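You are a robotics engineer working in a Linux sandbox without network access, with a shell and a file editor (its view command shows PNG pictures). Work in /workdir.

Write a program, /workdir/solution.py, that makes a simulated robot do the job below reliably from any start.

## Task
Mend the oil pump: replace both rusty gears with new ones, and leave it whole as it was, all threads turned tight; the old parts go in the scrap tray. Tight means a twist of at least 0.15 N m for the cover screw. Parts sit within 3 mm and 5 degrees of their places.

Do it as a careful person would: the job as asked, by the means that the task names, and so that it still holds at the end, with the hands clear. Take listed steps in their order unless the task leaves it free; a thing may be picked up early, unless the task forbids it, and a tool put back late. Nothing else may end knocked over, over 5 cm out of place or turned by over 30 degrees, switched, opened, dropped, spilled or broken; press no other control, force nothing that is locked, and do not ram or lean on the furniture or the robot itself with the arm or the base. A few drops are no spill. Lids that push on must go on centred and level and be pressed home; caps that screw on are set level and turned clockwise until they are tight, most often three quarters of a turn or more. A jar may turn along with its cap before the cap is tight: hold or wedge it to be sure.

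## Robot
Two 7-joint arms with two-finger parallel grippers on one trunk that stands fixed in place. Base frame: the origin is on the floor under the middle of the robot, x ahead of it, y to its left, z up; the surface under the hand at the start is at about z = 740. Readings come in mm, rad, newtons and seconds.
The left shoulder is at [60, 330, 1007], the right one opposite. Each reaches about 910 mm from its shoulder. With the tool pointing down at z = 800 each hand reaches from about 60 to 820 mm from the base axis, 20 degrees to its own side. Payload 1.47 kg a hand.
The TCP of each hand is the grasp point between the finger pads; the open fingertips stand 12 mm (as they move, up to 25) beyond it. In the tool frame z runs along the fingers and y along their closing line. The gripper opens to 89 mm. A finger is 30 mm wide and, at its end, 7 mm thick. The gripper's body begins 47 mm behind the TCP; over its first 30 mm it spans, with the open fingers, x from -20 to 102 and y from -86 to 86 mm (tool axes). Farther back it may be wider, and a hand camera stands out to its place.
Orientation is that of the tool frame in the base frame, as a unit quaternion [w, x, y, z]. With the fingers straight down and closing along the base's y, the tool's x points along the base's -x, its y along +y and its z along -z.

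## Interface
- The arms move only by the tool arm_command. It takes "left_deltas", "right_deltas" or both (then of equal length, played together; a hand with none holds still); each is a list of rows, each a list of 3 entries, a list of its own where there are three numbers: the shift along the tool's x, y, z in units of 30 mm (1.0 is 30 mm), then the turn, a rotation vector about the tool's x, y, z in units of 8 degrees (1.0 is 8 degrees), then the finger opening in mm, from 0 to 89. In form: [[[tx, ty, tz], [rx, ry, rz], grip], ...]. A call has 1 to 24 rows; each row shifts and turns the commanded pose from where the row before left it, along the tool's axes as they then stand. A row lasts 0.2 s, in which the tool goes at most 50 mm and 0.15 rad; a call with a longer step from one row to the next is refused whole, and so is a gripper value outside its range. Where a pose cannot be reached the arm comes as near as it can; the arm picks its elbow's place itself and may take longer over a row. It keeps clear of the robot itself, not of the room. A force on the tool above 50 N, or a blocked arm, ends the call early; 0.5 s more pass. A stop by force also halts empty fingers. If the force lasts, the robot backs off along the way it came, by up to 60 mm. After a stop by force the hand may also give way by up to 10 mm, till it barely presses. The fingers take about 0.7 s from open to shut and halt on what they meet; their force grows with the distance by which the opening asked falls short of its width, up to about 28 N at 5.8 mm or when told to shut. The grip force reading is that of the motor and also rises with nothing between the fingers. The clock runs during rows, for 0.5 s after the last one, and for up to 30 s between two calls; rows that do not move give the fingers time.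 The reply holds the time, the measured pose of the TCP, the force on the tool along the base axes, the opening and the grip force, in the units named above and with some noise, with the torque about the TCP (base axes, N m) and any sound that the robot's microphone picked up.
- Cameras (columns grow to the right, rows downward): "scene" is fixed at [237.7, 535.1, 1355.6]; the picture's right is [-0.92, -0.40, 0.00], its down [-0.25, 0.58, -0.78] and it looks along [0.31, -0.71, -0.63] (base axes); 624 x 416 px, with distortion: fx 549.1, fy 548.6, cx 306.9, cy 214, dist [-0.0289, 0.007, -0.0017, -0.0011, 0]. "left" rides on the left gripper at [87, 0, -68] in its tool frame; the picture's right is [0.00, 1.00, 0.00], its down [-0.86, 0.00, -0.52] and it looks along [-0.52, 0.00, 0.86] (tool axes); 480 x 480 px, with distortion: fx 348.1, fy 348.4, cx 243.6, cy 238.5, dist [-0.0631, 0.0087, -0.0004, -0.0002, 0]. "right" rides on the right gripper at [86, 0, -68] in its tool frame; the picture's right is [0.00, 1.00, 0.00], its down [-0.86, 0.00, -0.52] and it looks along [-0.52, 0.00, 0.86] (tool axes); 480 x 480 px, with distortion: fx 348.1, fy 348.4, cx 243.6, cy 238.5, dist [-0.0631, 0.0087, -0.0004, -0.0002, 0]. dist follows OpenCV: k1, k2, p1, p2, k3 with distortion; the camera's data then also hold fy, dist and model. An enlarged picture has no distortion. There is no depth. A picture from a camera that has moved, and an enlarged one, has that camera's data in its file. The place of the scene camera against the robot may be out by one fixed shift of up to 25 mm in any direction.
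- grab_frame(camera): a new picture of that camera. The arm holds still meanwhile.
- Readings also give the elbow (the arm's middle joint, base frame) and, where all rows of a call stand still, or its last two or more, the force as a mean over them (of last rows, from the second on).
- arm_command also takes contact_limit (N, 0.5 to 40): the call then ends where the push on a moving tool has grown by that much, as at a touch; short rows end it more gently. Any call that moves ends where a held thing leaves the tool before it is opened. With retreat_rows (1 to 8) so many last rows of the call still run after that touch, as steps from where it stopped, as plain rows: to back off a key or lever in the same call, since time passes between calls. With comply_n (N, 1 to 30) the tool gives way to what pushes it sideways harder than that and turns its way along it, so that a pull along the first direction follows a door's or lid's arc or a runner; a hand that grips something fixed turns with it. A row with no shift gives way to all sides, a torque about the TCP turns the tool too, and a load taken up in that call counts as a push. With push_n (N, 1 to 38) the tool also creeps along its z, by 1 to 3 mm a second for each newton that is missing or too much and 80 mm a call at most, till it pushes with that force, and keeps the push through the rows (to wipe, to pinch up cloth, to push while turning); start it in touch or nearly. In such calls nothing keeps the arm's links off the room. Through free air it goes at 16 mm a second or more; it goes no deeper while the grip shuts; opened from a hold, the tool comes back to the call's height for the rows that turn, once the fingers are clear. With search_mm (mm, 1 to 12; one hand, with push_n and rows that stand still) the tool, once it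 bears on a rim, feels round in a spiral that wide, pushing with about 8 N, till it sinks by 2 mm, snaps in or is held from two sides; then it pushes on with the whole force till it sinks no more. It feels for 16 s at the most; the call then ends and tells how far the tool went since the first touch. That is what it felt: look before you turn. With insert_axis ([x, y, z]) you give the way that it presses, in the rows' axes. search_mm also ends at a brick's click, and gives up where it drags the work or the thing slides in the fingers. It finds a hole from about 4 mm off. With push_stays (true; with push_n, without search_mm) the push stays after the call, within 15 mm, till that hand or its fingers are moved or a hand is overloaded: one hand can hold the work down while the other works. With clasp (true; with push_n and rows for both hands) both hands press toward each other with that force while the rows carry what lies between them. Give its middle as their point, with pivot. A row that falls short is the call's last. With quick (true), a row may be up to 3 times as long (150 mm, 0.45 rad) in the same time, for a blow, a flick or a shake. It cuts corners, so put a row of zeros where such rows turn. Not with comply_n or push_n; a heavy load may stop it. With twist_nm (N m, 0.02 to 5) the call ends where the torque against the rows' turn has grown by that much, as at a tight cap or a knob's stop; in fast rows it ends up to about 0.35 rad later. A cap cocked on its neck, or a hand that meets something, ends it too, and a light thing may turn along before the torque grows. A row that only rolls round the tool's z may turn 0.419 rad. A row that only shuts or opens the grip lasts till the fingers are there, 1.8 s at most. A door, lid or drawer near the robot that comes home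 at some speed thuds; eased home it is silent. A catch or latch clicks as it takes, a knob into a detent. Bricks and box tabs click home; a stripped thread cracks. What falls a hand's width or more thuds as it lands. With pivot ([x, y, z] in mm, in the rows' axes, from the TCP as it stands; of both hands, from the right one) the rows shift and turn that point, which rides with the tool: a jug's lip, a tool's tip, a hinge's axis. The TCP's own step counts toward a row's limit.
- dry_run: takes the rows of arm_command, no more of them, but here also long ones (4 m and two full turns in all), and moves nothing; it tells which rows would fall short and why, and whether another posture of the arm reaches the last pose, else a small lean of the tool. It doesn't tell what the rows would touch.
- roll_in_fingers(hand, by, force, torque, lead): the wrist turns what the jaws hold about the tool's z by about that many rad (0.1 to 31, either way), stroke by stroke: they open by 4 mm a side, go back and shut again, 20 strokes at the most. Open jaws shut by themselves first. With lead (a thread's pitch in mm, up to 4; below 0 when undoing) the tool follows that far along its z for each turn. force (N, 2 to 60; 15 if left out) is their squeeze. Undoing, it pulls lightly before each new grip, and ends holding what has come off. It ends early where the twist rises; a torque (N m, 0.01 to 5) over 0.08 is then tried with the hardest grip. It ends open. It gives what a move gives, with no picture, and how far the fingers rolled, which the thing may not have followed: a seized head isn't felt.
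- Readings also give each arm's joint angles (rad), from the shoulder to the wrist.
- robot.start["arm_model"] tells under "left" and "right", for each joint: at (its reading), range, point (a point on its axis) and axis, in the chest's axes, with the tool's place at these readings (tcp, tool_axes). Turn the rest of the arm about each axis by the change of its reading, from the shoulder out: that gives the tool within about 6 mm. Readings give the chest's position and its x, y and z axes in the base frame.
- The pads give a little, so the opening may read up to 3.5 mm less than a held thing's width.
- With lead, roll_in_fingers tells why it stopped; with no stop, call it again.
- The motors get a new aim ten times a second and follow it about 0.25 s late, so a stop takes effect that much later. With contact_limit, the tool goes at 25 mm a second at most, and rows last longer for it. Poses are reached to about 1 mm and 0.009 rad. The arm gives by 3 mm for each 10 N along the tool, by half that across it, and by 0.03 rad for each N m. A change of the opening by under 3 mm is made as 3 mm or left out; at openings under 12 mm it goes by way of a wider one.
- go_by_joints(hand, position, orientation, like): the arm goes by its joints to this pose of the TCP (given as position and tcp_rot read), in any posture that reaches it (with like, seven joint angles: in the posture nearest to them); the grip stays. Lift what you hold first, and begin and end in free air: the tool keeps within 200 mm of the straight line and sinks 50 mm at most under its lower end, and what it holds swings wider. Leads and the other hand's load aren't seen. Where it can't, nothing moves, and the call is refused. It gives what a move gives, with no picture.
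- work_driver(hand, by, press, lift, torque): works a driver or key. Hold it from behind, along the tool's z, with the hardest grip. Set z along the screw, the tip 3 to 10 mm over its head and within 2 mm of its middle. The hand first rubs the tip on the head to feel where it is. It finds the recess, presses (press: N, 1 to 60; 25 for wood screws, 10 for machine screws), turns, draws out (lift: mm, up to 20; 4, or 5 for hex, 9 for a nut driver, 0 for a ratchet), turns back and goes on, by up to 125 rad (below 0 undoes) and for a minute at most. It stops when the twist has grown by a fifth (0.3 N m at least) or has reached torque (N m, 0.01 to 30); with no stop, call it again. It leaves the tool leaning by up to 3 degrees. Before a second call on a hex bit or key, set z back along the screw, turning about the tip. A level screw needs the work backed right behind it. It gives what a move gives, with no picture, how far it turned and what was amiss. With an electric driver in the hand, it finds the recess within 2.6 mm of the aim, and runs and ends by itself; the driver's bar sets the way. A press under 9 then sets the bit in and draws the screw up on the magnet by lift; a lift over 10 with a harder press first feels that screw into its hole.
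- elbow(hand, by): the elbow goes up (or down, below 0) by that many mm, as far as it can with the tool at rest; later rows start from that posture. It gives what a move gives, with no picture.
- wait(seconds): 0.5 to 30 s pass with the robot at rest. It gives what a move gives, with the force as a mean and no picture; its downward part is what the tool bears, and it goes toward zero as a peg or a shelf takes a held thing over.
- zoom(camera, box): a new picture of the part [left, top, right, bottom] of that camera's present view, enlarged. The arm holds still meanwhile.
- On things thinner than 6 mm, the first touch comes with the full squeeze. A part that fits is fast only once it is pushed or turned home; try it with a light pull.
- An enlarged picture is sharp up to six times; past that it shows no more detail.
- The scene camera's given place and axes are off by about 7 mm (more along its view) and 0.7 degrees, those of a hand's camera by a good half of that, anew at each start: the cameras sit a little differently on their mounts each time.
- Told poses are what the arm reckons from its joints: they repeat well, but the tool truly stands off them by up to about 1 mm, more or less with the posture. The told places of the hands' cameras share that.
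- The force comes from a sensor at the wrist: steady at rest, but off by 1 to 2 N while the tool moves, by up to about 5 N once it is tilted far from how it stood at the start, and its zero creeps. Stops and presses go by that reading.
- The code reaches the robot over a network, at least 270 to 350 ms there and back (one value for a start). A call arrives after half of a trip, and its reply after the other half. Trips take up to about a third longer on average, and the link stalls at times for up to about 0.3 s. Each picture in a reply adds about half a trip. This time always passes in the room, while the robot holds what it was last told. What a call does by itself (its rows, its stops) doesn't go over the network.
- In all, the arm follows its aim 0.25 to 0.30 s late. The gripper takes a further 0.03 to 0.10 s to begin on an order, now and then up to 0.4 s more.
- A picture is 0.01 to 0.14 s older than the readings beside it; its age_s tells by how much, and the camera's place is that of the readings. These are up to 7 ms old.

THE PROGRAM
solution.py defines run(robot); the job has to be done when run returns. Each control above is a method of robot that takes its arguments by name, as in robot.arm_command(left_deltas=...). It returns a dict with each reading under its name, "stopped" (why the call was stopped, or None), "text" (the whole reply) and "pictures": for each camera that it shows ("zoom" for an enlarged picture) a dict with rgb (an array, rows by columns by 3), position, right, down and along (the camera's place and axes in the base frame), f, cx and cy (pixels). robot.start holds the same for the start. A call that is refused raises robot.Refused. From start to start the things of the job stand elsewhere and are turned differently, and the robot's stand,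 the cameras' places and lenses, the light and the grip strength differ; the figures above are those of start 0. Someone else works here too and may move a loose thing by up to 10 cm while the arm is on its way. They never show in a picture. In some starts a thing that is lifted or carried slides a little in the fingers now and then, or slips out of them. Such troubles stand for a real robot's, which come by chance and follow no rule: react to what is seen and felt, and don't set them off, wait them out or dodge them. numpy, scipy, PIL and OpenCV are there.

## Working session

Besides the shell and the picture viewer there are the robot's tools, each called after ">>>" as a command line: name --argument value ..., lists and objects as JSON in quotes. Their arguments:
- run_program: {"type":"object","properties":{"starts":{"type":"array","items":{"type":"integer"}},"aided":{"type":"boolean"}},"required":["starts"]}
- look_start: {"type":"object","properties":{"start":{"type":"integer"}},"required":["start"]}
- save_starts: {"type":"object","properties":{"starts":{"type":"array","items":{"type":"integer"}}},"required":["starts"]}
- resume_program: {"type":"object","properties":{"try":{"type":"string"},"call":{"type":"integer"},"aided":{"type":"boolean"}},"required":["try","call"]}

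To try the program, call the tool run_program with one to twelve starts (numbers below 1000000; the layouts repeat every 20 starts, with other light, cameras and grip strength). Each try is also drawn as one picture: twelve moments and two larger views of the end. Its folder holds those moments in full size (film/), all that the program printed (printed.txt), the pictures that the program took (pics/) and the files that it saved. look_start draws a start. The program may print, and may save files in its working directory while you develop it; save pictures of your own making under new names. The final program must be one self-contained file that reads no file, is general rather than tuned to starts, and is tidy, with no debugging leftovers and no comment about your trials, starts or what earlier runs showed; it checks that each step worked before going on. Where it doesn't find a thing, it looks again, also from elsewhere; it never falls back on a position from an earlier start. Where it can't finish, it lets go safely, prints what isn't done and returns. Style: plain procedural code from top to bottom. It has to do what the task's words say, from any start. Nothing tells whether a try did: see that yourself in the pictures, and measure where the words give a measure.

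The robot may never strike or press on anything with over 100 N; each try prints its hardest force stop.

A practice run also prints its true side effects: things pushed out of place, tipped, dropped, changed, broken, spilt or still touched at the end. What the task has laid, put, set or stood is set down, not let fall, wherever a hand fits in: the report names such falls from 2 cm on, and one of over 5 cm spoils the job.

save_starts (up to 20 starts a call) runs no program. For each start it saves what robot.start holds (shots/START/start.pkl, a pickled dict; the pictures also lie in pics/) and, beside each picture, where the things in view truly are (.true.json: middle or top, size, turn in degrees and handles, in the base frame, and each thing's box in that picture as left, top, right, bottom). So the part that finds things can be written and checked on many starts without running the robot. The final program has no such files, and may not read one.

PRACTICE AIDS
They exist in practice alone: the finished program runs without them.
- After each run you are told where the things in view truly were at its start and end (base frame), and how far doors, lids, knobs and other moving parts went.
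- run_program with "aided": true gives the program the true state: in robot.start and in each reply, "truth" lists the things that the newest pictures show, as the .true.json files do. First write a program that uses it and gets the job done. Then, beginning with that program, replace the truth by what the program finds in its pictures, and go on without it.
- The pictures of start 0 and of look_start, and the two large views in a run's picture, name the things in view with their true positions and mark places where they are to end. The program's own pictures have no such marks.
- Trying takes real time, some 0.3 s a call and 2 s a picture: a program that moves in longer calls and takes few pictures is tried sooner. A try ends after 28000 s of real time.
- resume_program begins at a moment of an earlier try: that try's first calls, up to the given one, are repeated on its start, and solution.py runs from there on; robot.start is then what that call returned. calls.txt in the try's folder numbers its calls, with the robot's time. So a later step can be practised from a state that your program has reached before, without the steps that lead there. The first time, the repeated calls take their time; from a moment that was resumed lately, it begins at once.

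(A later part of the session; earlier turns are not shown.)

```bash
cd /workdir && cat src/g_job.py
```

```text
# ---------------------------------------------------------------- the job

OLD_GEARS = {-1: 'old gear 1', 1: 'old gear 2'}
NEW_GEARS = {-1: 'new gear 1', 1: 'new gear 2'}
SEATS = {'plate': flat_pose(0, 0, HOUSING_TOP, 0), 'cover': flat_pose(0, 0, PLATE_TOP, 0)}
STROKE, TIGHT = 240, 0.3


def begin(robot):
    start = robot.start
    things.clear()
    fitted.clear()
    state.update(robot=robot, reply=start, at_rest=True, hand='left', opening=89, held=None, width=0, astray=set(), searches=0,
                 corrections={hand: np.zeros(6) for hand in HANDS}, overview=[])
    state['mounts'] = {hand: relative(tool(hand), (start['pictures'][hand]['position'], axes_of(start['pictures'][hand])))
                       for hand in HANDS}
    state['lenses'] = {hand: lens_of(start['pictures'][hand]) for hand in HANDS}
    state['first looks'] = [picture_from(hand, start['pictures'][hand]) for hand in HANDS]


def find_pump():
    pictures = state['first looks']
    if state['tries']:
        use(HANDS[state['tries'] % 2])
        outward = OUTWARD[state['hand']]
        travel(rolled_pose(state['hand'], np.array([330 + 30 * state['tries'], 40 * state['tries'] * outward, 1090]), 30 * outward), 89)
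        pictures = [look()]
    share, pose = discover('pump', pictures)
    if share < 0.33:
        raise Mishap('the pump is not to be seen')
    fitted.update(SEATS)
    fitted.update({name: flat_pose(side * SEAT_SPAN, 0, GEAR_SEAT, 0) for side, name in OLD_GEARS.items()})
    place_pump(pose)
    state['worker'] = max(HANDS, key=lambda hand: arm_state(hand, hand_pose(pose[0], 0))[0])
    if not state['tries']:
        state.update(hand=state['worker'], opening=89)


def calibrate(worker):
    """Measures how a hand's camera really sits, from views of the pump with the wrist rolled differently."""
    hand = state['worker'] if worker else next(hand for hand in HANDS if hand != state['worker'])
    use(hand)
    state['corrections'][hand] = np.zeros(6)
    middle, pictures = pump_point(0, 50), []
    for back, height, roll, half in ((40, 240, 50, 95), (0, 165, 290, 110), (0, 165, 170, 110), (0, 165, 50, 110)):
        pose = rolled_pose(hand, at_height(middle, TABLE + height + 12 * state['tries']) - [back, 0, 0], roll * OUTWARD[hand])
        travel(within_reach(hand, pose, 18), 89)
        pictures.append(look(around(middle, half)))
    share, correction, pose = camera_error(PUMP_SHUT, things['pump'], pictures)
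    if share < 0.5:
        raise Mishap(f'the views of the pump by the {hand} camera do not agree')
    state['corrections'][hand] = correction
    place_pump(pose)
    view_bench()


def view_bench():
    """Two pictures from high up of the side of the bench that lies before the hand in use."""
    hand = state['hand']
    aside = (130 if hand == 'left' else -200) * (1, 0.3, 1.6)[state['tries'] // 2 % 3]
    for back in (0, 150):
        pose = rolled_pose(hand, at_height(things['pump'][0] + [-back, aside, 0], TABLE + 350), 25 * OUTWARD[hand])
        travel(within_reach(hand, pose, 25), 89)
        state['overview'].append(look())


def find_things():
    if state['tries']:
        use(HANDS[state['tries'] % 2])
        view_bench()
    for name in ('tray', 'gear block', 'key block', 'leaflet'):
        if name not in things:
            share, pose = discover(name, [apart_from(picture, things) for picture in state['overview']])
            if share > 0.42:
                things[name] = at_height(pose[0], TABLE), pose[1]
    if 'key block' in things and 'key' not in things:
        match_key(showing(state['overview'], things['key block'][0] + 85 * UP))
    needed = ('tray', 'key') + ('gear block', 'leaflet') * (state['tries'] < 2)
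    missing = [name for name in needed if name not in things]
    if missing:
        raise Mishap(f"the {' and the '.join(missing)} cannot be seen")


def find_new_gear(name):
    if state['tries']:
        use(HANDS[state['tries'] % 2])
        view_bench()
    pictures = [apart_from(picture, things, 4) for picture in state['overview'][-4:]]
    grid = ground(things['pump'][0] + [-40, -60, 22], 260 + 25 * state['tries'], 2)
    for point in likely_places(pictures, metal_cue, grid, 18, 3):
        if inspect_gear(name, point):
            return
    raise Mishap(f'the {name} is not to be seen')


def stand_new_gear(name):
    stand(name, [state['worker']])


def socket_turn(top, picture):
    """The direction of the corners of a screw's socket, from the dark and light round its far rim."""
    ring = np.c_[circle(3.1, corners=120), np.full(120, -0.6)]
    shade = np.log(sample(picture['image'], to_pixels(picture, top + ring[:, None]))[:, 0].mean(1) + 0.02)
    away = at_height(top - picture['camera'][0], 0)
    weights = (ring @ away / length(away) + 1).clip(0)
    darkness = ndimage.uniform_filter1d(shade, 20, mode='wrap') - shade
    return np.degrees(np.angle(weights * darkness @ (ring[:, 0] + 1j * ring[:, 1]) ** 6)) / 6


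def sight_screw(side, roll):
    """Measures the key and a screw from just above; gives how far the screw is out and the tool's pose with the key in it."""
    if state['held'] == 'key' and (length(state['hold'][0][:2]) > 2.5 or not 60 < state['hold'][0][2] < 82):
        stow_key()
    fetch('key', [state['worker']])
    home = pump_point(side * SCREW_SPAN, HEAD_TOP)
    rotation = rolled_pose(state['hand'], home, roll)[1]
    travel((home + 29 * UP - rotation @ state['hold'][0], rotation))
    whole = look(np.vstack([around(home, 35), corners_of(KEY, compose(tool(), state['hold']))]))
    close = look(around(home + 14 * UP, 20))
    measure_hold(whole, close)
    measure_pump(whole)
    home = pump_point(side * SCREW_SPAN, HEAD_TOP)
    share, head = max((settle(HEAD, flat_pose(*home + rise * UP, 0), [past_load(close)], (1.5, 1, 0.6, 0.4), (0.15, 0.15, 1, 5))
                       for rise in range(0, 15, 2)), key=lambda result: result[0])
    if share < 0.5:
        raise Mishap('the head of the screw is not to be seen')
    rotation = turn('z', wrap(socket_turn(head[0], close) - heading(rotation @ state['hold'][1][:, 0]), 60)) @ rotation
    return head[0][2] - home[2], (head[0] - SOCKET_DEPTH * UP - rotation @ state['hold'][0], rotation)


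def twist_felt():
    """The torque with which the screw resists a clockwise turn."""
    return float(reading('wrist_torque')[2]) - state['torque zero']


def set_key_in(goal):
    state['torque zero'] = float(reading('wrist_torque')[2])
    press_home(goal, 1.8, 8, 10)
    state['seat'] = tool()[0][2]


def unwind():
    """Turns the tool until the key is slack in the socket."""
    for _ in range(8):
        if abs(twist_felt()) > 0.06:
            play(roll_rows(1.5 * np.sign(twist_felt()) + 22 * twist_felt()))


def next_bite(way):
    """After a stroke, draws the key out, turns it back and sets it in again; tells whether it went to the due depth."""
    unwind()
    shortfall = 0.3 * (4 - reading('ft_force')[2])
    play([row((0, 0, -10)), row()] + roll_rows(-way * STROKE) + [row((0, 0, 7.6 + shortfall))] + wriggle_rows(2.4, 10))
    before, state['seat'] = state['seat'], tool()[0][2]
    return state['seat'] < before + 1.6 + 0.4 * way


def draw_key_out():
    unwind()
    play([row((0, 0, -15)), row()])


def undo_screw(side):
    """Turns a screw out of its thread, with a stroke to spare, and leaves it standing in the cover."""
    turned_through = False
    for _ in range(8):
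        rise, goal = sight_screw(side, 60)
        if turned_through and rise > THREAD_LENGTH - 1.3:
            return
        set_key_in(goal)
        strokes = max(2, int(np.ceil((THREAD_LENGTH - rise) / PITCH * 360 / STROKE + 1)))
        turned_through = all(not play(roll_rows(STROKE), twist_nm=1.2) and (stroke == strokes - 1 or next_bite(1))
                             for stroke in range(strokes))
        draw_key_out()
    raise Mishap('the screw does not come out')


def tighten_screw(side):
    """Runs a screw in until its twist is well above the least asked, and sees that its head is down."""
    tight = False
    for _ in range(8):
        rise, goal = sight_screw(side, 300)
        if tight and rise > 1.3:
            raise Mishap('the screw binds before it is home')
        if tight:
            return
        set_key_in(goal)
        for _ in range(13):
            stopped = play(roll_rows(-STROKE), twist_nm=TIGHT)
            for _ in range(3):
                if 0.12 < twist_felt() < TIGHT:
                    play(roll_rows(-8))
            tight = twist_felt() >= TIGHT
            if tight or stopped or not next_bite(-1):
                break
        draw_key_out()
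    raise Mishap('the screw does not go down')


def stow_key():
    fetch('key', [state['worker']])

    def goal():
        return holding_at(flat_pose(*things['key block'][0][:2], TABLE + KEY_DEPTH, state['key yaw']))

    travel(raised(goal(), 50))
    picture = look(np.vstack([corners_of(KEY_BLOCK, things['key block']), corners_of(KEY, compose(tool(), state['hold']))]))
    measure_hold(picture)
    measure_loose('key block', picture)
    press_home(goal(), 7, 4, 5)
    let_go()
    things['key'] = flat_pose(*things['key block'][0][:2], TABLE + KEY_DEPTH, state['key yaw'])


def take_key():
    state['key yaw'] = yaw_of(things['key'])
    fetch('key', [state['worker']])


def lay_aside(name):
    fetch(name, [state['worker']])
    set_down([state['worker']])


def seated_gear(picture, side):
    """The share of edges met, and the pose in the pump's frame, of the gear in one of the seats."""
    poses = [compose(things['pump'], flat_pose(side * SEAT_SPAN, 0, GEAR_SEAT, yaw)) for yaw in range(0, 36, 4)]
    share, pose = match(GEAR_SEATED, poses, [picture], 1, 0.5, (0.5, 0.5, 5, 3))
    return share, relative(things['pump'], pose)


def note_old_gears():
    """Looks how the old gears mesh, so that the new ones can be set the same way."""
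    yaw = yaw_of(things['pump'])
    travel(easiest([state['hand']], [hand_pose(pump_point(0, 130), yaw + half) for half in (0, 180)], 40)[1], 40)
    picture = look(around(pump_point(0, HOUSING_TOP), 55))
    measure_pump(picture)
    share, pose = seated_gear(picture, -1)
    if share < 0.3:
        raise Mishap('the old gears are not to be seen')
    state['mesh'] = yaw_of(pose)


def scrap(name):
    fetch(name, reaching(things['tray'][0]) or HANDS)

    def goal():
        spots = [placed(things['tray'], [x, y, 4]) for x, y in mirrored((25, 18))]
        poses = [standing_at(spot, hand_pose(spot, yaw)[1]) for spot in spots for yaw in range(0, 360, 30)]
        choice = easiest([state['hand']], poses, state['release'], ['tray'])
        if not choice:
            raise Mishap('there is no room in the tray')
        return choice[1]

    planned, tray = goal(), things['tray']
    travel(raised(planned, 45))
    picture = look()
    measure_hold(picture)
    measure_loose('tray', picture)
    spot = placed(things['tray'], at_height(local(tray, compose(planned, state['hold'])[0]), 4))
    rest_on(standing_at(spot, planned[1]))


def put_in(name, seats, hover):
    """Sets the held part into the pump at the handiest of these seats and checks that it sits."""
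    def goal(seat):
        return holding_at(compose(things['pump'], seat))

    roll = arm_state(state['hand'], tool())[1]
    seat = min(seats, key=lambda seat: abs(wrap(yaw_of(goal(seat)) - yaw_of(things['pump']), 180))
               + abs(arm_state(state['hand'], goal(seat))[1] - roll) / 100)
    travel(raised(goal(seat), hover))
    picture = look(around(pump_point(0, HOUSING_TOP + 15), 62))
    measure_hold(picture)
    measure_pump(picture)
    press_home(goal(seat), 3.5, 8, 8 if kind_of(name) == 'gear' else 2)
    let_go()
    fitted[name] = seat
    move(raised(tool(), 45), 20)
    picture = look(around(pump_point(0, HOUSING_TOP + 10), 58))
    measure_pump(picture)
    body = GEAR_SEATED if kind_of(name) == 'gear' else BODIES[name]
    share, pose = settle(body, things[name], [picture], (4, 2.5, 1.5, 0.8, 0.5), (0.7, 0.7, 5, 3, 1, 1))
    fitted[name] = relative(things['pump'], pose)
    if share < 0.3 or length(pose[0] - things[name][0]) > 2.5 or tilt_of(pose) > 4:
        raise Mishap(f'the {name} does not sit as it should')


def fit_gear(side):
    fetch(NEW_GEARS[side], reaching(pump_point(side * SEAT_SPAN, 0)))
    phase = state['mesh'] if side < 0 else 18 - yaw_of(fitted[NEW_GEARS[-1]])
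    put_in(NEW_GEARS[side], [flat_pose(side * SEAT_SPAN, 0, GEAR_SEAT, phase + 36 * tooth) for tooth in range(10)], 42)


def fit_lid(name):
    fetch(name, [state['worker']])
    put_in(name, [SEATS[name]], 30)


def attempt(step, *arguments):
    """Runs a step until it has worked; before each try it finds whatever has gone astray."""
    state['failed'] = []
    for tries in range(7):
        state['tries'] = tries
        try:
            for name in sorted(state['astray']):
                seek(name)
            step(*arguments)
            return True
        except (Mishap, state['robot'].Refused) as mishap:
            print(f'Setback: {mishap}.')
    return False


def clear_hands():
    if state['held'] == 'key':
        stow_key()
    elif state['held']:
        set_down([state['hand']])
    park()


def run(robot):
    begin(robot)
    steps = [('find the pump', find_pump),
             ("check the helping hand's camera", calibrate, False),
             ("check the working hand's camera", calibrate, True),
             ('find the tray and the key', find_things)]
    for name in NEW_GEARS.values():
        steps += [(f'find {name}', find_new_gear, name)]
    for name in NEW_GEARS.values():
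        steps += [(f'stand {name} upright', stand_new_gear, name)]
    steps += [('take the key', take_key),
              ('undo the first screw', undo_screw, -1),
              ('undo the second screw', undo_screw, 1),
              ('put the key back', stow_key),
              ('take the cover off', lay_aside, 'cover'),
              ('take the wear plate off', lay_aside, 'plate'),
              ('look at the old gears', note_old_gears),
              ('put the first old gear in the tray', scrap, OLD_GEARS[-1]),
              ('put the second old gear in the tray', scrap, OLD_GEARS[1]),
              ('fit the first new gear', fit_gear, -1),
              ('fit the second new gear', fit_gear, 1),
              ('fit the wear plate', fit_lid, 'plate'),
              ('fit the cover', fit_lid, 'cover'),
              ('take the key again', take_key),
              ('tighten the first screw', tighten_screw, -1),
              ('tighten the second screw', tighten_screw, 1),
              ('put the key away', stow_key)]
    while steps and attempt(*steps[0][1:]):
        steps.pop(0)
    state['astray'].clear()
    attempt(clear_hands)
    print('Not done: ' + '; '.join(step[0] for step in steps) + '.' if steps else 'The pump is mended.')
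```

```bash
cd /workdir && cat dev/wrap.py dev/build.py dev/vz.py; ls runs | tail -12; ls runs/020_start1 | head -80
```

```text
# ================================================================ DEV WRAPPER (not part of the final program)
import pickle as _pk, time as _tm, os as _os, traceback as _tb, base64 as _b64, zlib as _zl
np.set_printoptions(suppress=True, linewidth=220, precision=1)
_D = dict(n=0, pics=0, step=0, t0=_tm.time(), truth=None)
RESUME = None
STOP_AFTER = None
#CONFIG


def _log(*a):
    print('%6.1f #%d' % (state['reply']['time_s'], _D['n']), *a, flush=True)


def _ps(p):
    return '%s yaw %.1f tilt %.1f' % (np.round(p[0], 1).tolist(), yaw_of(p), tilt_of(p))


def _tr(names):
    return [(t['name'], t['centre'], t['yaw'], t['tilt']) for t in _D['truth'] or [] if 'centre' in t and any(n in t['name'] for n in names)]


_call = call
def call(control, **a):
    r = _call(control, **a)
    _D['n'] += 1
    if r.get('truth'): _D['truth'] = r['truth']
    if control in ('arm_command', 'wait'):
        h = state['hand']; rows = a.get(h + '_deltas', [])
        lim = {k: v for k, v in a.items() if not k.endswith('deltas')}
        extra = [l for l in r['text'].split('\n') if not l.startswith(('left', 'right', 'chest', 'time_s', 'stopped'))]
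        with open('moves.txt', 'a') as f:
            f.write('%6.1f #%d %s %s rows %d %s p %s roll %.1f lean %.1f F %s T %s w %.1f gf %.0f | %s | %s\n' % (
                r['time_s'], _D['n'], h, control[:4], len(rows), lim or '', r[h + '_position'], arm_state(h, tool())[1], 180 - tilt_of(tool()),
                r[h + '_ft_force'], r[h + '_wrist_torque'], r[h + '_width'], r[h + '_gripper_force'], (r['stopped'] or '')[:110], ' '.join(extra)[:200]))
        if any('sound' in l or 'heard' in l for l in extra): _log('   SOUND', ' '.join(extra)[:200])
        if r['stopped'] and 'as much as was asked' not in r['stopped']: _log('   STOP', r['stopped'][:200])
    return r


def _overlay(p, items):
    im = (p['image'] * 160 * (0.6 + 0.4 * p['open'][..., None])).clip(0, 255).astype(np.uint8)
    im = cv2.resize(im, None, fx=1.5, fy=1.5, interpolation=cv2.INTER_CUBIC)
    for body, pose in items:
        i = seen_edges(body, pose, p['camera'][0])
        a, b = [(to_pixels(p, placed(pose, body['points'][i] + s * body['steps'][i])) + 0.5) * 1.5 - 0.5 for s in (-0.2, 0.2)]
        for q, r in zip(a, b): cv2.line(im, tuple(int(x) for x in q * 16), tuple(int(x) for x in r * 16), (0, 255, 0), 1, cv2.LINE_AA, 4)
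    return im[..., ::-1]


def _dump(tag, body, pose, pictures, share):
    for p in pictures[-2:]:
        cv2.imwrite('f%03d_%s_%02d.jpg' % (p.get('id', 0), tag.replace(' ', ''), share * 100), _overlay(p, [(body, pose)]))


_look = look
def look(points=None):
    p = _look(points)
    _D['pics'] += 1; p['id'] = _D['pics']
    _pk.dump(dict(p, image=(p['image'] * 160).round().astype(np.uint8), open=p['open'].astype(np.uint8), truth=_D['truth'], things=dict(things), fitted=dict(fitted),
                  held=state['held'], hold=state.get('hold')), open('p%03d.pkl' % p['id'], 'wb'))
    return p


def _name(body):
    return next((k for k, v in globals().items() if v is body), '?')


_fit = fit
def fit(body, arrange, spreads, reaches, numbers=None):
    n, s = _fit(body, arrange, spreads, reaches, numbers)
    _D.setdefault('fits', []).append((s, body, *arrange(n), n))
    return n, s


def _spy(name, truths=()):
    f = globals()[name]
    def g(*a, **k):
        outer = _D.get('fits', []); _D['fits'] = []; t = _tm.time()
        try:
            return f(*a, **k)
        finally:
            fits = _D['fits']; _D['fits'] = outer
            if fits:
                s, body, pose, pics, n = max(fits, key=lambda x: x[0]) if name != 'camera_error' else fits[-1]
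                _log('  ', name, a[0] if isinstance(a[0], str) else '', _name(body), 'pic', [p.get('id') for p in pics], 'share %.2f' % s, _ps(pose), 'n', np.round(n, 2).tolist() if name in ('measure_hold', 'camera_error') else '',
                     [(round(tilt_of(x[2])), round(float(x[0]), 2)) for x in fits] if name == 'match_gear' else '', '%.1fs' % (_tm.time() - t))
                if _D['truth']:
                    near = sorted(_tr(['']), key=lambda t: length(np.array(t[1]) - pose[0]))[:2]
                    _log('        truth', near)
                _dump(_name(body), body, pose, pics, s)
    globals()[name] = g


for _n in ('measure_pump', 'measure_hold', 'measure_loose', 'match_gear', 'match_key', 'discover', 'camera_error', 'seated_gear', 'seek', 'sight_screw', 'put_in'):
    _spy(_n)


def _trace(name, show):
    if name not in globals(): return
    f = globals()[name]
    def g(*a, **k):
        r = f(*a, **k)
        _log('  ', name, show(r, *a))
        return r
    globals()[name] = g


_trace('take', lambda r, name, c: '%s by %s opening %d w %.1f lean %.0f hold %s' % (name, c[0], c[2], state['width'], 180 - tilt_of(c[1]), np.round(state['hold'][0], 1)))
_trace('rest_on', lambda r, goal: 'at %s dz %.1f lean %.0f' % (np.round(goal[0]), tool()[0][2] - goal[0][2], 180 - tilt_of(goal)))
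_trace('next_bite', lambda r, *a: '%s %s F %s T %.2f' % (r, np.round(tool()[0], 1), reading('ft_force'), twist_felt()))
_trace('sight_screw', lambda r, *a: 'rise %.1f roll %.0f hold %s' % (r[0], arm_state(state['hand'], r[1])[1], np.round(state['hold'][0], 1)))
_unwind = unwind
def unwind():
    t, r, w, n = twist_felt(), arm_state(state['hand'], tool())[1], reading('width'), _D['n']; _unwind()
    if n != _D['n']: _log('   unwind from %.2f roll %.1f w %.1f to %.2f roll %.1f calls %d' % (t, r, w, twist_felt(), arm_state(state['hand'], tool())[1], _D['n'] - n))
_press_home = press_home
def press_home(goal, *a):
    n = _D['n']
    try: _press_home(goal, *a)
    finally: _log('   press_home', state['held'], 'calls', _D['n'] - n, 'off', np.round(tool()[0] - goal[0], 1), 'tip', np.round(compose(tool(), state['hold'])[0] - compose(goal, state['hold'])[0], 1), 'lean %.1f' % (180 - tilt_of(goal)), 'F', reading('ft_force'))


def _save(tag):
    keep = {k: v for k, v in state.items() if k not in ('robot', 'first looks', 'reply') and (k != 'overview' or _D['step'] < 6)}
    _pk.dump((keep, dict(things), dict(fitted), {k: _D[k] for k in ('n', 'pics', 'step')}), open('ck_%s.pkl' % tag, 'wb'))


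class _Halt(BaseException): pass


_attempt = attempt
def attempt(step, *a):
    if RESUME and _D['step'] < _D['from']:
        _D['step'] += 1
        return True
    if STOP_AFTER is not None and _D['step'] > STOP_AFTER: raise _Halt()
    _save('%02d' % _D['step'])
    _log('== step', _D['step'], step.__name__, a, 'real %.0f' % (_tm.time() - _D['t0']))
    ok = _attempt(step, *a)
    if not ok and HALT_ON_FAIL: raise _Halt()
    _D['step'] += 1
    return ok


_begin = begin
def begin(robot):
    if not RESUME: return _begin(robot)
    keep, th, ft, d = _pk.loads(_zl.decompress(_b64.b64decode(RESUME)))
    state.update(keep, robot=robot, reply=robot.start); things.update(th); fitted.update(ft)
    _D.update(n=d['n'], pics=d['pics'] + 100); _D['from'] = d['step']
    call('wait', seconds=0.5)
    #PATCH


_run = run
def run(robot):
    try:
        _run(robot)
    except _Halt:
        print('HALT')
    except Exception:
        print(_tb.format_exc())
    _save('end')
    _log('END real %.0f' % (_tm.time() - _D['t0']))
"""build.py final | dev [resume=path/ck.pkl] [stop=N] [halt=0] [patch=code]"""
import sys, glob, base64, zlib
src = ''.join(open(f).read() for f in sorted(glob.glob('/workdir/src/*.py')))
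if sys.argv[1] == 'dev':
    o = dict(a.split('=', 1) for a in sys.argv[2:])
    cfg = 'HALT_ON_FAIL = %s\n' % o.get('halt', '1')
    if 'resume' in o: cfg += 'RESUME = %r\n' % base64.b64encode(zlib.compress(open(o['resume'], 'rb').read())).decode()
    if 'stop' in o: cfg += 'STOP_AFTER = %s\n' % o['stop']
    src += open('/workdir/dev/wrap.py').read().replace('#CONFIG', cfg).replace('#PATCH', o.get('patch', ''))
    if 'exp' in o: src += open(o['exp']).read() + '\ndef _run(robot):\n    begin(robot)\n    state.update(tries=0, failed=[])\n    experiment()\n'
open('/workdir/solution.py', 'w').write(src)
compile(src, 'solution.py', 'exec'); print(len(src.split('\n')), 'lines')
import pickle, sys, glob, json, time
for f in sorted(glob.glob('/workdir/src/[a-d]_*.py')): exec(open(f).read())
def load(path, corr=None):
    d = pickle.load(open(path if path.endswith('.pkl') else path + '.pkl', 'rb'))
    if 'image' in d: return d
    rgb = d['rgb']; im = rgb.astype(np.float32)
    A = np.array([d['right'], d['down'], d['along']], float).T; u, _, vt = np.linalg.svd(A)
    op = np.ones(rgb.shape[:2], np.float32); op[:2] = op[-2:] = 0; op[:, :2] = op[:, -2:] = 0
    p = dict(rgb=rgb, image=im / 160, camera=(np.array(d['position'], float), u @ vt), focal=np.array([d['f'], d.get('fy', d['f'])]), centre=np.array([d['cx'], d['cy']]), dist=d.get('dist', [0] * 5), open=op, truth=d.get('truth'), tcp=d.get('tcp'))
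    return p if corr is None else corrected(p, corr)
def tru(p, name): return [t for t in p['truth'] if t['name'] == name and 'centre' in t]
def ortho(p, centre, half, step):
    return sample(p['rgb'], to_pixels(p, ground(np.array(centre, float), half, step)))
def overlay(p, items, k=2, col=(0, 255, 0)):
    im = cv2.resize(p['rgb'], None, fx=k, fy=k, interpolation=cv2.INTER_CUBIC)
    for body, pose in items:
        i = seen_edges(body, pose, p['camera'][0])
        a, b = [(to_pixels(p, placed(pose, body['points'][i] + s * body['steps'][i])) + 0.5) * k - 0.5 for s in (-0.25, 0.25)]
        for q, r in zip(a, b): cv2.line(im, tuple(int(x) for x in q * 16), tuple(int(x) for x in r * 16), col, 1, cv2.LINE_AA, 4)
    return im
def sheet(path, ims, cols, size=None, labels=None):
    size = size or ims[0].shape[1]
    h = int(size * ims[0].shape[0] / ims[0].shape[1])
    out = np.zeros((h * ((len(ims) - 1) // cols + 1), size * cols, 3), np.uint8)
    for i, im in enumerate(ims):
        if im.dtype != np.uint8: im = (np.clip(im, 0, 1) * 255).astype(np.uint8)
        if im.ndim == 2: im = np.dstack([im] * 3)
        t = cv2.resize(im, (size, h), interpolation=cv2.INTER_AREA if im.shape[1] > size else cv2.INTER_CUBIC).copy()
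        if labels: cv2.putText(t, str(labels[i]), (3, 14), 0, 0.45, (255, 255, 0), 1)
        out[i // cols * h:(i // cols + 1) * h, i % cols * size:(i % cols + 1) * size] = t
    cv2.imwrite(path, out[..., ::-1])
def gridded(p, centre, half, step, every=5):
    im = ortho(p, centre, half, step).copy(); n = im.shape[0]; c = n // 2
    for k in range(-int(half // every), int(half // every) + 1):
        x = int(round(c + k * every / step))
        if 0 <= x < n:
            col = (255, 0, 0) if k == 0 else (0, 255, 255) if k % 2 == 0 else (0, 120, 120)
            im[x, ::4] = col; im[::4, x] = col
    return im
def dimfit(build, q, free, sets, spacing, reaches, verbose=True):
    """sets: list of dict(arrange, spreads, n). joint fit of dims"""
    for reach in reaches:
        sol = build(q); B = shape(sol, spacing)
        # sample -> vertex weights
        V = np.vstack(sol); W = []; base = 0
        for corners in sol:
            hull = ConvexHull(corners)
            for face, others in enumerate(hull.neighbors):
                for k, other in enumerate(others):
                    if other < face or hull.equations[face, :3] @ hull.equations[other, :3] > 0.9999: continue
                    ia, ib = np.delete(hull.simplices[face], k); c = int(np.ceil(length(corners[ib] - corners[ia]) / spacing))
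                    W += [(base + ia, base + ib, (i + .5) / c) for i in range(c)]
            base += len(corners)
        W = np.array(W); ia, ib, fr = W[:, 0].astype(int), W[:, 1].astype(int), W[:, 2:]
        D = []
        for k in free:
            dV = (np.vstack(build(dict(q, **{k: q[k] + 0.01}))) - V) / 0.01; D.append(dV[ia] * (1 - fr) + dV[ib] * fr)
        H = np.eye(len(free)) * 2.0; g = np.zeros(len(free)); shares = []
        for S in sets:
            n0 = S['n']; ar = S['arrange']
            n, sh = fit(B, lambda n: ar(n + n0), S['spreads'], [reach] * 2); S['n'] = n = n + n0; shares.append(sh)
            pose, pics = ar(n); Jl, Jd, r = [], [], []
            alt = [ar(n + 0.01 * e) for e in np.eye(len(n))]
            for j, p in enumerate(pics):
                t = trace_edges(B, pose, p, reach); idx = seen_edges(B, pose, p['camera'][0])
                f = lambda p, pose, pts: ((to_pixels(p, placed(pose, pts)) - t['pixels']) * t['normals']).sum(1)
                m = f(p, pose, t['points']); w = np.sqrt(t['weights'] / (1 + (m / max(t['grain'], .35 * reach)) ** 2))
                Jl.append(np.array([(f(a[1][j], a[0], t['points']) - m) / 0.01 * w for a in alt]).T)
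                Jd.append(np.array([(f(p, pose, t['points'] + 0.01 * d[idx]) - m) / 0.01 * w for d in D]).T); r.append(m * w)
            Jl, Jd, r = np.vstack(Jl), np.vstack(Jd), np.concatenate(r)
            A = np.linalg.inv(Jl.T @ Jl + np.diag(0.25 / np.array(S['spreads']) ** 2))
            H += Jd.T @ Jd - Jd.T @ Jl @ A @ Jl.T @ Jd; g += Jd.T @ r - Jd.T @ Jl @ A @ Jl.T @ r
        st = -np.linalg.solve(H, g)
        for k, d in zip(free, st): q[k] += d
        if verbose: print(reach, 'share %.3f' % np.mean(shares), {k: round(float(q[k]), 2) for k in free})
    return q
import os
CAL = pickle.load(open('/workdir/dev/cal2.pkl', 'rb')) if os.path.exists('/workdir/dev/cal2.pkl') else {}
MNT = {}
def rundir(s): return glob.glob(f'/workdir/runs/01[45]_start{s}/')[0]
def mount(s, h):
    if (s, h) not in MNT:
        ps = [load(rundir(s) + f'cal{h}_{i}') for i in range(3)]
        A = np.vstack([np.c_[p['tcp'][1], np.eye(3)] for p in ps]); y = np.concatenate([p['camera'][0] - p['tcp'][0] for p in ps])
        x = np.linalg.lstsq(np.vstack([A, [0, 0, 0, 0, 0, 1]]), np.r_[y, 0], rcond=None)[0]
        MNT[s, h] = (x[:3], Rotation.from_matrix([p['tcp'][1].T @ p['camera'][1] for p in ps]).mean().as_matrix()), x[3:]
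    return MNT[s, h]
def ld(s, name, h='right', cal=True):
    p = load(rundir(s) + name)
    try: m, b = mount(s, h)
    except Exception: return p
    p['camera'] = (p['camera'][0] - b, p['camera'][1]); R = p['camera'][1] @ m[1].T
    p['tool'] = (p['camera'][0] - R @ m[0], R)
    return corrected(p, CAL[s, h][0]) if cal and (s, h) in CAL else p
STARTS = (24, 25, 26, 27, 28, 29, 30, 31, 32, 33, 35)
np.set_printoptions(suppress=True, linewidth=200)
def ldp(s, i):
    p = pickle.load(open(f'/workdir/runs/{s}/p{i:03d}.pkl', 'rb')); p['rgb'] = p['image']; p['image'] = p['image'].astype(np.float32) / 160; p['open'] = p['open'].astype(np.float32); return p
np.set_printoptions(suppress=True, precision=2, linewidth=200)
015_start38
016_start22
017_start1
017_start12
017_start16
017_start18
018_start12
019_start12
020_start1
020_start10
020_start4
020_start7
calls.txt
ck_00.pkl
ck_01.pkl
ck_02.pkl
ck_03.pkl
ck_04.pkl
ck_05.pkl
ck_06.pkl
ck_07.pkl
ck_08.pkl
ck_09.pkl
ck_10.pkl
ck_end.pkl
f000_PUMP_SHUT_58.jpg
f003_PUMP_SHUT_77.jpg
f004_PUMP_SHUT_77.jpg
f005_GEAR_BLOCK_83.jpg
f006_GEAR_BLOCK_83.jpg
f006_KEY_77.jpg
f006_KEY_BLOCK_79.jpg
f009_PUMP_SHUT_72.jpg
f010_PUMP_SHUT_72.jpg
f011_LEAFLET_78.jpg
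f011_TRAY_69.jpg
f012_LEAFLET_78.jpg
f012_TRAY_69.jpg
f013_GEAR_81.jpg
f014_GEAR_81.jpg
f015_GEAR_79.jpg
f016_GEAR_79.jpg
f017_GEAR_80.jpg
f018_GEAR_81.jpg
f019_GEAR_80.jpg
f020_GEAR_80.jpg
f021_KEY_89.jpg
f022_KEY_75.jpg
f022_PUMP_COVERED_60.jpg
f023_HEAD_87.jpg
f023_KEY_75.jpg
f024_KEY_72.jpg
f024_PUMP_COVERED_63.jpg
f025_HEAD_88.jpg
f025_KEY_72.jpg
f026_KEY_72.jpg
f026_PUMP_COVERED_64.jpg
f027_HEAD_86.jpg
f027_KEY_72.jpg
f028_KEY_72.jpg
f028_PUMP_COVERED_62.jpg
f029_HEAD_89.jpg
f029_KEY_72.jpg
f030_KEY_71.jpg
f030_PUMP_COVERED_63.jpg
f031_HEAD_89.jpg
f031_KEY_71.jpg
f032_KEY_73.jpg
f032_PUMP_COVERED_64.jpg
f033_HEAD_87.jpg
f033_KEY_73.jpg
f034_KEY_82.jpg
f034_KEY_BLOCK_82.jpg
f035_KEY_89.jpg
f036_KEY_72.jpg
f036_PUMP_COVERED_61.jpg
f037_HEAD_87.jpg
f037_KEY_72.jpg
f038_KEY_75.jpg
f038_PUMP_COVERED_62.jpg
f039_HEAD_78.jpg
f039_KEY_75.jpg
f040_KEY_44.jpg
f040_PUMP_COVERED_62.jpg
f041_HEAD_89.jpg
f041_KEY_44.jpg
f042_KEY_47.jpg
f042_PUMP_COVERED_62.jpg
f043_HEAD_89.jpg
f043_KEY_47.jpg
f044_KEY_47.jpg
f044_PUMP_COVERED_69.jpg
```

```bash
cd /workdir && sed -n '/== step 8/,$p' runs/020_start1/printed.txt | grep -v "truth" | cut -c1-200 | head -120
```

```text
 139.4 #71 == step 8 take_key () real 230
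 152.6 #75    measure_loose key KEY pic [21] share 0.90 [453.0, -98.0, 743.0] yaw -96.3 tilt 0.0 n   0.0s
 159.8 #78    take key by left opening 40 w 15.6 lean 0 hold [-0.5 -0.  68.6]
 159.8 #78 == step 9 undo_screw (-1,) real 264
 165.1 #82    measure_hold  KEY pic [22, 23] share 0.75 [602.1, 124.3, 850.2] yaw -140.8 tilt 0.4 n [-0.44, -0.27, 2.64, 0.54, -0.54, 0.37]  0.4s
 165.1 #82    measure_pump  PUMP_COVERED pic [22] share 0.61 [599.4, 79.6, 739.0] yaw -90.8 tilt 0.0 n   0.1s
 165.1 #82    sight_screw  HEAD pic [23] share 0.88 [599.8, 124.4, 825.7] yaw -0.0 tilt 0.0 n   15.8s
 165.1 #82    sight_screw rise 0.0 roll 84 hold [-1.  -0.3 71.2]
 171.4 #84    press_home key calls 2 off [ 0.6  0.1 -1.7] tip [ 1.1  0.5 -1.7] lean 0.0 F [2.1 0.4 1.5]
 179.1 #86    next_bite True [600.  124.1 890.5] F [2.  0.7 3.5] T 0.01
 186.8 #88    next_bite False [600.3 124.4 893.7] F [1.1 1.7 7.1] T 0.02
 191.9 #93    measure_hold  KEY pic [24, 25] share 0.73 [598.9, 123.9, 851.8] yaw -141.2 tilt 0.2 n [1.1, 0.08, 2.58, -0.06, 0.72, 0.16]  0.3s
 191.9 #93    measure_pump  PUMP_COVERED pic [24] share 0.64 [599.5, 79.8, 739.1] yaw -90.5 tilt 0.0 n   0.1s
 191.9 #93    sight_screw  HEAD pic [25] share 0.89 [599.8, 124.5, 827.3] yaw 0.0 tilt 0.0 n   10.8s
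 191.9 #93    sight_screw rise 1.6 roll 86 hold [ 0.2 -0.2 73.8]
 198.5 #95    press_home key calls 2 off [ 0.5  0.3 -1.7] tip [ 0.9  0.4 -1.7] lean 0.0 F [1.4 1.  1.9]
 206.0 #97    next_bite False [600.9 123.9 899.6] F [-1.4  0.3  9.2] T 0.00
 211.2 #102    measure_hold  KEY pic [26, 27] share 0.72 [599.9, 124.4, 854.8] yaw -140.9 tilt 0.4 n [-0.02, 0.36, 0.02, -0.29, -0.01, 0.03]  0.3s
 211.2 #102    measure_pump  PUMP_COVERED pic [26] share 0.64 [599.3, 79.6, 739.2] yaw -90.6 tilt 0.0 n   0.0s
 211.2 #102    sight_screw  HEAD pic [27] share 0.87 [599.7, 124.3, 828.2] yaw 0.0 tilt 0.0 n   14.5s
 211.2 #102    sight_screw rise 2.4 roll 86 hold [ 0.1  0.2 73.8]
 217.9 #104    press_home key calls 2 off [ 0.4  0.2 -2. ] tip [ 1.   0.7 -2. ] lean 0.0 F [2.3 0.4 2.1]
 225.5 #106    next_bite True [600.3 124.6 895.6] F [2.4 1.  1.4] T 0.01
 233.0 #108    next_bite True [600.6 124.4 896.3] F [1.9 1.3 4. ] T 0.00
 240.6 #110    next_bite True [600.4 124.6 897.2] F [0.8 1.3 4.8] T 0.01
 248.2 #112    next_bite False [601.1 123.2 902.7] F [-1.8  0.5  9.8] T 0.01
 253.3 #117    measure_hold  KEY pic [28, 29] share 0.73 [599.2, 124.4, 855.0] yaw -141.5 tilt 0.5 n [-0.14, 0.06, 0.14, -0.07, -0.08, 0.03]  0.4s
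 253.3 #117    measure_pump  PUMP_COVERED pic [28] share 0.63 [599.4, 79.9, 739.2] yaw -90.6 tilt 0.0 n   0.1s
 253.3 #117    sight_screw  HEAD pic [29] share 0.89 [599.7, 124.6, 831.5] yaw 0.0 tilt 0.0 n   12.6s
 253.3 #117    sight_screw rise 5.7 roll 85 hold [-0.   0.2 74. ]
 259.9 #119    press_home key calls 2 off [ 0.4  0.2 -1.7] tip [ 0.8  0.3 -1.7] lean 0.0 F [ 2.4  0.9 -0.6]
 267.5 #121    next_bite True [600.4 124.5 898.9] F [0.2 0.6 2.6] T 0.00
 275.2 #123    next_bite False [601.1 123.7 904.4] F [-3.3  0.7  9.3] T 0.01
 280.2 #128    measure_hold  KEY pic [30, 31] share 0.72 [599.8, 125.1, 854.9] yaw -141.3 tilt 0.4 n [0.13, 0.01, -0.01, -0.0, 0.06, -0.03]  0.4s
 280.2 #128    measure_pump  PUMP_COVERED pic [30] share 0.63 [599.6, 79.9, 739.1] yaw -90.5 tilt 0.0 n   0.1s
 280.2 #128    sight_screw  HEAD pic [31] share 0.89 [599.8, 124.6, 833.3] yaw 0.0 tilt 0.0 n   12.9s
 280.2 #128    sight_screw rise 7.5 roll 71 hold [ 0.1  0.2 74. ]
 286.3 #130    press_home key calls 2 off [ 0.   0.1 -1.7] tip [ 0.8  0.2 -1.7] lean 0.0 F [2.2 0.3 0.8]
 287.7 #131    STOP stopped in row 3 (left hand): the torque grew by the amount asked; the commanded pose is now the measured one
 289.8 #133    unwind from -0.72 roll 98.1 w 24.7 to -0.01 roll 78.7 calls 2
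 294.8 #138    measure_hold  KEY pic [32, 33] share 0.73 [602.9, 126.9, 855.3] yaw -141.3 tilt 0.1 n [-3.41, -0.29, 0.01, 0.21, -0.15, 0.17]  0.4s
 294.8 #138    measure_pump  PUMP_COVERED pic [32] share 0.65 [599.6, 79.8, 739.2] yaw -90.5 tilt 0.0 n   0.1s
 294.8 #138    sight_screw  HEAD pic [33] share 0.88 [599.9, 124.5, 833.3] yaw -0.0 tilt 0.0 n   10.1s
 294.8 #138    sight_screw rise 7.5 roll 77 hold [-3.3 -0.  74. ]
 301.0 #140    press_home key calls 2 off [ 0.4  0.  -1.7] tip [ 0.6  0.2 -1.7] lean 0.0 F [ 2.4  0.6 -0.7]
 302.4 #141    STOP stopped in row 3 (left hand): the torque grew by the amount asked; the commanded pose is now the measured one
 303.7 #142    unwind from -0.78 roll 98.9 w 25.2 to -0.04 roll 81.6 calls 1
 309.9 #146    measure_hold  KEY pic [34] share 0.83 [453.1, -92.6, 794.6] yaw -96.8 tilt 0.7 n [-3.44, -0.86, 0.56, 0.63, -0.38, 0.0]  0.2s
 309.9 #146    measure_loose key block KEY_BLOCK pic [34] share 0.82 [453.2, -97.1, 736.7] yaw -96.3 tilt 0.0 n   0.0s
 316.6 #148    press_home key calls 2 off [ 1.  -0.6 -1.6] tip [ 1.1 -0.5 -1.6] lean 0.7 F [-0.1  0.3 -0.2]
 321.3 #152    measure_loose key KEY pic [35] share 0.90 [453.9, -98.0, 743.0] yaw -96.0 tilt 0.0 n   0.0s
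 330.9 #157    take key by left opening 40 w 15.6 lean 0 hold [ 0.6  0.  69.6]
 336.1 #161    measure_hold  KEY pic [36, 37] share 0.73 [599.8, 125.7, 853.0] yaw -141.0 tilt 1.0 n [-0.66, 0.82, 2.69, -0.74, -0.61, 0.29]  0.4s
 336.1 #161    measure_pump  PUMP_COVERED pic [36] share 0.61 [599.7, 80.0, 739.0] yaw -90.6 tilt 0.0 n   0.1s
 336.1 #161    sight_screw  HEAD pic [37] share 0.87 [600.0, 124.8, 832.8] yaw -0.0 tilt 0.0 n   74.9s
 336.1 #161    sight_screw rise 7.2 roll 81 hold [-0.   0.8 72.3]
 342.3 #163    press_home key calls 2 off [ 0.2  0.2 -1.1] tip [ 0.3  0.  -1.1] lean 0.0 F [-0.3  0.3  1.9]
 349.8 #165    next_bite False [600.9 123.6 905.5] F [-4.6  1.2 13.4] T 0.00
 354.8 #170    measure_hold  KEY pic [38, 39] share 0.75 [601.4, 124.4, 846.9] yaw -141.2 tilt 1.3 n [-1.15, -0.7, 8.17, 0.55, -1.05, -0.01]  0.4s
 354.8 #170    measure_pump  PUMP_COVERED pic [38] share 0.62 [599.4, 79.4, 739.4] yaw -90.8 tilt 0.0 n   0.1s
 354.8 #170    sight_screw  HEAD pic [39] share 0.79 [599.7, 124.3, 833.7] yaw -0.0 tilt 0.0 n   14.0s
 354.8 #170    sight_screw rise 7.8 roll 58 hold [-1.2  0.1 80.5]
 363.8 #174    press_home key calls 4 off [ 0.   0.9 -2.5] tip [ 0.2  0.8 -2.5] lean 0.0 F [2.6 0.4 2. ]
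 365.1 #175    STOP stopped in row 3 (left hand): the torque grew by the amount asked; the commanded pose is now the measured one
 367.5 #177    unwind from -0.54 roll 80.0 w 28.1 to 0.04 roll 50.0 calls 2
Setback: the screw does not come out.
 372.2 #182    measure_hold  KEY pic [40, 41] share 0.44 [599.9, 124.3, 856.4] yaw -140.7 tilt 1.2 n [-0.29, 0.25, -0.9, -0.29, 0.31, -0.67]  0.3s
 372.2 #182    measure_pump  PUMP_COVERED pic [40] share 0.62 [599.4, 79.8, 739.2] yaw -90.6 tilt 0.0 n   0.1s
 372.2 #182    sight_screw  HEAD pic [41] share 0.89 [599.7, 124.5, 833.2] yaw -0.0 tilt 0.0 n   11.3s
 372.2 #182    sight_screw rise 7.4 roll 50 hold [-1.5  0.4 79.6]
 378.4 #184    press_home key calls 2 off [-0.2  1.2 -3.1] tip [ 0.2  0.9 -3.1] lean 0.0 F [1.2 1.2 0.4]
 386.0 #186    next_bite True [598.5 124.4 903.2] F [1.9 1.8 0.6] T 0.00
 400.0 #193    measure_hold  KEY pic [42, 43] share 0.48 [598.0, 124.4, 858.7] yaw -140.1 tilt 1.0 n [1.49, -0.04, -4.2, 0.32, 0.01, -0.39]  0.3s
 400.0 #193    measure_pump  PUMP_COVERED pic [42] share 0.63 [599.6, 79.7, 739.2] yaw -90.5 tilt 0.0 n   0.0s
 400.0 #193    sight_screw  HEAD pic [43] share 0.90 [599.8, 124.4, 833.2] yaw -0.0 tilt 0.0 n   23.0s
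 400.0 #193    sight_screw rise 7.4 roll 48 hold [ 0.   0.3 75.4]
 400.0 #193 == step 10 undo_screw (1,) real 860
 405.2 #197    measure_hold  KEY pic [44, 45] share 0.47 [601.8, 36.2, 855.0] yaw -147.3 tilt 1.8 n [-2.53, -0.26, -0.04, 0.19, -0.65, -0.31]  0.3s
 405.2 #197    measure_pump  PUMP_COVERED pic [44] share 0.69 [601.2, 80.3, 737.5] yaw -90.3 tilt 0.0 n   0.0s
 405.2 #197    sight_screw  HEAD pic [45] share 0.91 [600.8, 35.9, 823.7] yaw 0.0 tilt 0.0 n   14.5s
 405.2 #197    sight_screw rise -0.4 roll 88 hold [-2.5  0.1 75.3]
 416.1 #201    press_home key calls 4 off [ 1.8 -0.8  2. ] tip [ 2.  -0.5  2. ] lean 0.0 F [-3.   1.7 14.6]
Traceback (most recent call last):
  File "solution.py", line 1570, in run
    _run(robot)
    ~~~~^^^^^^^
  File "solution.py", line 1405, in run
    while steps and attempt(*steps[0][1:]):
                    ~~~~~~~^^^^^^^^^^^^^^^
  File "solution.py", line 1551, in attempt
    ok = _attempt(step, *a)
  File "solution.py", line 1363, in attempt
    step(*arguments)
    ~~~~^^^^^^^^^^^^
  File "solution.py", line 1225, in undo_screw
    set_key_in(goal)
    ~~~~~~~~~~^^^^^^
  File "solution.py", line 1193, in set_key_in
    press_home(goal, 1.8, 8, 10)
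    ~~~~~~~~~~^^^^^^^^^^^^^^^^^^
  File "solution.py", line 1531, in press_home
    try: _press_home(goal, *a)
         ~~~~~~~~~~~^^^^^^^^^^
  File "solution.py", line 1046, in press_home
    move(raised(nudged(goal, shift), tool()[0][2] - goal[0][2] + 3))
                ~~~~~~^^^^^^^^^^^^^
  File "solution.py", line 285, in nudged
    x, y, yaw, z, lean_x, lean_y = np.r_[numbers, 0, 0, 0][:6]
    ^^^^^^^^^^^^^^^^^^^^^^^^^^^^
ValueError: not enough values to unpack (expected 6, got 5)

 416.1 #201 END real 903
```

```bash
cd /workdir && sed -n '/#118 /,/#145 /p' runs/020_start1/moves.txt | cut -c1-250; echo; sed -n '/== step 9/,$p' runs/020_start1/printed.txt | grep -A1 "sight_screw  HEAD" | grep truth | cut -c1-200
```

```text
 256.6 #118 left arm_ rows 4  p [600.2, 124.4, 925.5] roll 84.7 lean 0.3 F [0.3, 0.2, 0.1] T [-0.03, 0.04, 0.01] w 15.6 gf 28 |  | 
 259.9 #119 left arm_ rows 12 {'contact_limit': 8} p [600.3, 124.7, 898.2] roll 85.1 lean 0.4 F [2.4, 0.9, -0.6] T [0.06, -0.13, 0.01] w 15.6 gf 29 |  | 
 262.8 #120 left arm_ rows 10 {'twist_nm': 1.2} p [600.3, 124.4, 899.3] roll 325.2 lean 0.5 F [-0.4, 1.4, 2.6] T [0.06, 0.04, 0.0] w 15.6 gf 28 |  | 
 267.5 #121 left arm_ rows 19  p [600.4, 124.5, 898.9] roll 85.4 lean 0.3 F [0.2, 0.6, 2.6] T [-0.01, 0.07, 0.01] w 15.6 gf 28 |  | 
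 270.4 #122 left arm_ rows 10 {'twist_nm': 1.2} p [600.3, 124.6, 900.1] roll 325.8 lean 0.3 F [-1.2, 1.0, 4.7] T [0.05, 0.13, -0.01] w 15.6 gf 28 |  | 
 275.2 #123 left arm_ rows 19  p [601.1, 123.7, 904.4] roll 85.1 lean 0.2 F [-3.3, 0.7, 9.3] T [-0.03, 0.25, 0.02] w 15.6 gf 28 |  | 
 276.4 #124 left arm_ rows 2  p [599.9, 123.9, 912.8] roll 85.4 lean 0.3 F [0.4, 0.0, -0.1] T [-0.01, 0.05, 0.01] w 15.6 gf 27 |  | 
 278.9 #125 left arm_ rows 8  p [600.2, 124.9, 928.7] roll 59.8 lean 0.2 F [0.4, 0.3, 0.0] T [-0.04, 0.06, 0.01] w 15.6 gf 28 |  | 
 280.2 #126 left wait rows 0 {'seconds': 0.5} p [600.2, 125.0, 928.9] roll 59.9 lean 0.2 F [0.2, 0.0, 0.2] T [0.0, 0.03, 0.01] w 15.6 gf 28 |  | 
 283.2 #129 left arm_ rows 2  p [600.5, 123.7, 925.7] roll 70.9 lean 0.2 F [0.1, -0.1, -0.1] T [0.01, 0.01, 0.0] w 15.6 gf 29 |  | 
 286.3 #130 left arm_ rows 11 {'contact_limit': 8} p [600.1, 124.6, 899.9] roll 71.5 lean 0.6 F [2.2, 0.3, 0.8] T [0.04, -0.08, 0.01] w 15.6 gf 28 |  | 
 287.7 #131 left arm_ rows 10 {'twist_nm': 1.2} p [599.4, 123.4, 900.1] roll 98.1 lean 0.5 F [3.3, 0.6, -0.2] T [0.03, 0.02, -0.71] w 24.7 gf 28 | stopped in row 3 (left hand): the torque grew by the amount asked; the commanded pose is now the measur
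 288.8 #132 left arm_ rows 1  p [598.4, 121.4, 900.1] roll 81.9 lean 0.5 F [0.7, -0.7, 0.9] T [-0.07, 0.04, -0.09] w 15.6 gf 28 |  | 
 289.8 #133 left arm_ rows 1  p [598.2, 121.6, 899.8] roll 78.7 lean 0.5 F [0.2, 0.1, 0.2] T [-0.07, 0.04, 0.0] w 15.6 gf 28 |  | 
 291.1 #134 left arm_ rows 2  p [598.3, 121.9, 914.7] roll 78.7 lean 0.5 F [0.4, -0.1, 0.1] T [0.01, 0.07, 0.01] w 15.6 gf 28 |  | 
 293.4 #135 left arm_ rows 7  p [600.5, 124.6, 929.5] roll 60.1 lean 0.1 F [0.1, 0.4, -0.1] T [-0.05, 0.01, 0.01] w 15.6 gf 28 |  | 
 294.8 #136 left wait rows 0 {'seconds': 0.5} p [600.4, 124.8, 929.3] roll 60.1 lean 0.1 F [0.2, 0.3, -0.1] T [-0.04, 0.04, 0.01] w 15.6 gf 28 |  | 
 297.9 #139 left arm_ rows 3  p [597.9, 121.2, 925.8] roll 76.9 lean 0.1 F [0.2, 0.2, -0.2] T [-0.04, 0.03, 0.01] w 15.6 gf 28 |  | 
 301.0 #140 left arm_ rows 11 {'contact_limit': 8} p [598.4, 121.8, 899.9] roll 76.7 lean 0.2 F [2.4, 0.6, -0.7] T [-0.01, -0.09, 0.0] w 15.6 gf 28 |  | 
 302.4 #141 left arm_ rows 10 {'twist_nm': 1.2} p [598.2, 120.9, 900.0] roll 98.9 lean 0.2 F [1.3, 1.0, 0.1] T [-0.2, 0.14, -0.77] w 25.2 gf 27 | stopped in row 3 (left hand): the torque grew by the amount asked; the commanded pose is now the measure
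 303.7 #142 left arm_ rows 1  p [597.4, 118.9, 900.3] roll 81.6 lean 0.1 F [0.2, -0.3, 0.7] T [-0.04, 0.02, -0.03] w 15.6 gf 27 |  | 
 305.0 #143 left arm_ rows 2  p [596.7, 119.1, 914.9] roll 81.2 lean 0.1 F [-0.3, -0.1, 0.1] T [0.02, -0.03, 0.01] w 15.6 gf 28 |  | 
 308.6 #144 left arm_ rows 12  p [451.6, -99.3, 869.1] roll 131.5 lean 0.0 F [0.1, 0.3, -0.5] T [-0.04, 0.02, 0.01] w 15.6 gf 28 |  | 
 309.9 #145 left wait rows 0 {'seconds': 0.5} p [451.5, -99.2, 869.1] roll 131.3 lean 0.2 F [0.0, 0.1, -0.2] T [-0.02, 0.01, 0.01] w 15.6 gf 27 |  | 

 165.1 #82         truth [('cover screw', [600.0, 124.0, 806.0], -90.0, 0), ('pump cover', [600.0, 80.0, 817.0], -90.0, 0)]
 191.9 #93         truth [('cover screw', [600.0, 125.0, 808.0], 33.0, 0), ('pump cover', [600.0, 80.0, 817.0], -90.0, 0)]
 211.2 #102         truth [('cover screw', [600.0, 125.0, 809.0], -87.0, 0), ('pump cover', [600.0, 80.0, 817.0], -90.0, 0)]
 253.3 #117         truth [('cover screw', [600.0, 125.0, 812.0], 153.0, 0), ('pump cover', [600.0, 80.0, 817.0], -90.0, 0)]
 280.2 #128         truth [('cover screw', [600.0, 125.0, 814.0], -101.0, 0), ('pump cover', [600.0, 80.0, 817.0], -90.0, 0)]
 294.8 #138         truth [('cover screw', [600.0, 125.0, 814.0], -96.0, 0), ('pump cover', [600.0, 80.0, 817.0], -90.0, 0)]
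 336.1 #161         truth [('cover screw', [600.0, 125.0, 814.0], -93.0, 0), ('pump cover', [600.0, 80.0, 817.0], -90.0, 0)]
 354.8 #170         truth [('cover screw', [600.0, 125.0, 814.0], 122.0, 0), ('pump cover', [600.0, 80.0, 817.0], -90.0, 0)]
 372.2 #182         truth [('cover screw', [600.0, 125.0, 814.0], 118.0, 0), ('pump cover', [600.0, 80.0, 817.0], -90.0, 0)]
 400.0 #193         truth [('cover screw', [600.0, 124.0, 814.0], 118.0, 0), ('pump cover', [600.0, 80.0, 817.0], -90.0, 0)]
 405.2 #197         truth [('cover screw', [600.0, 36.0, 806.0], -90.0, 0), ('pump cover', [600.0, 80.0, 817.0], -90.0, 0)]
```

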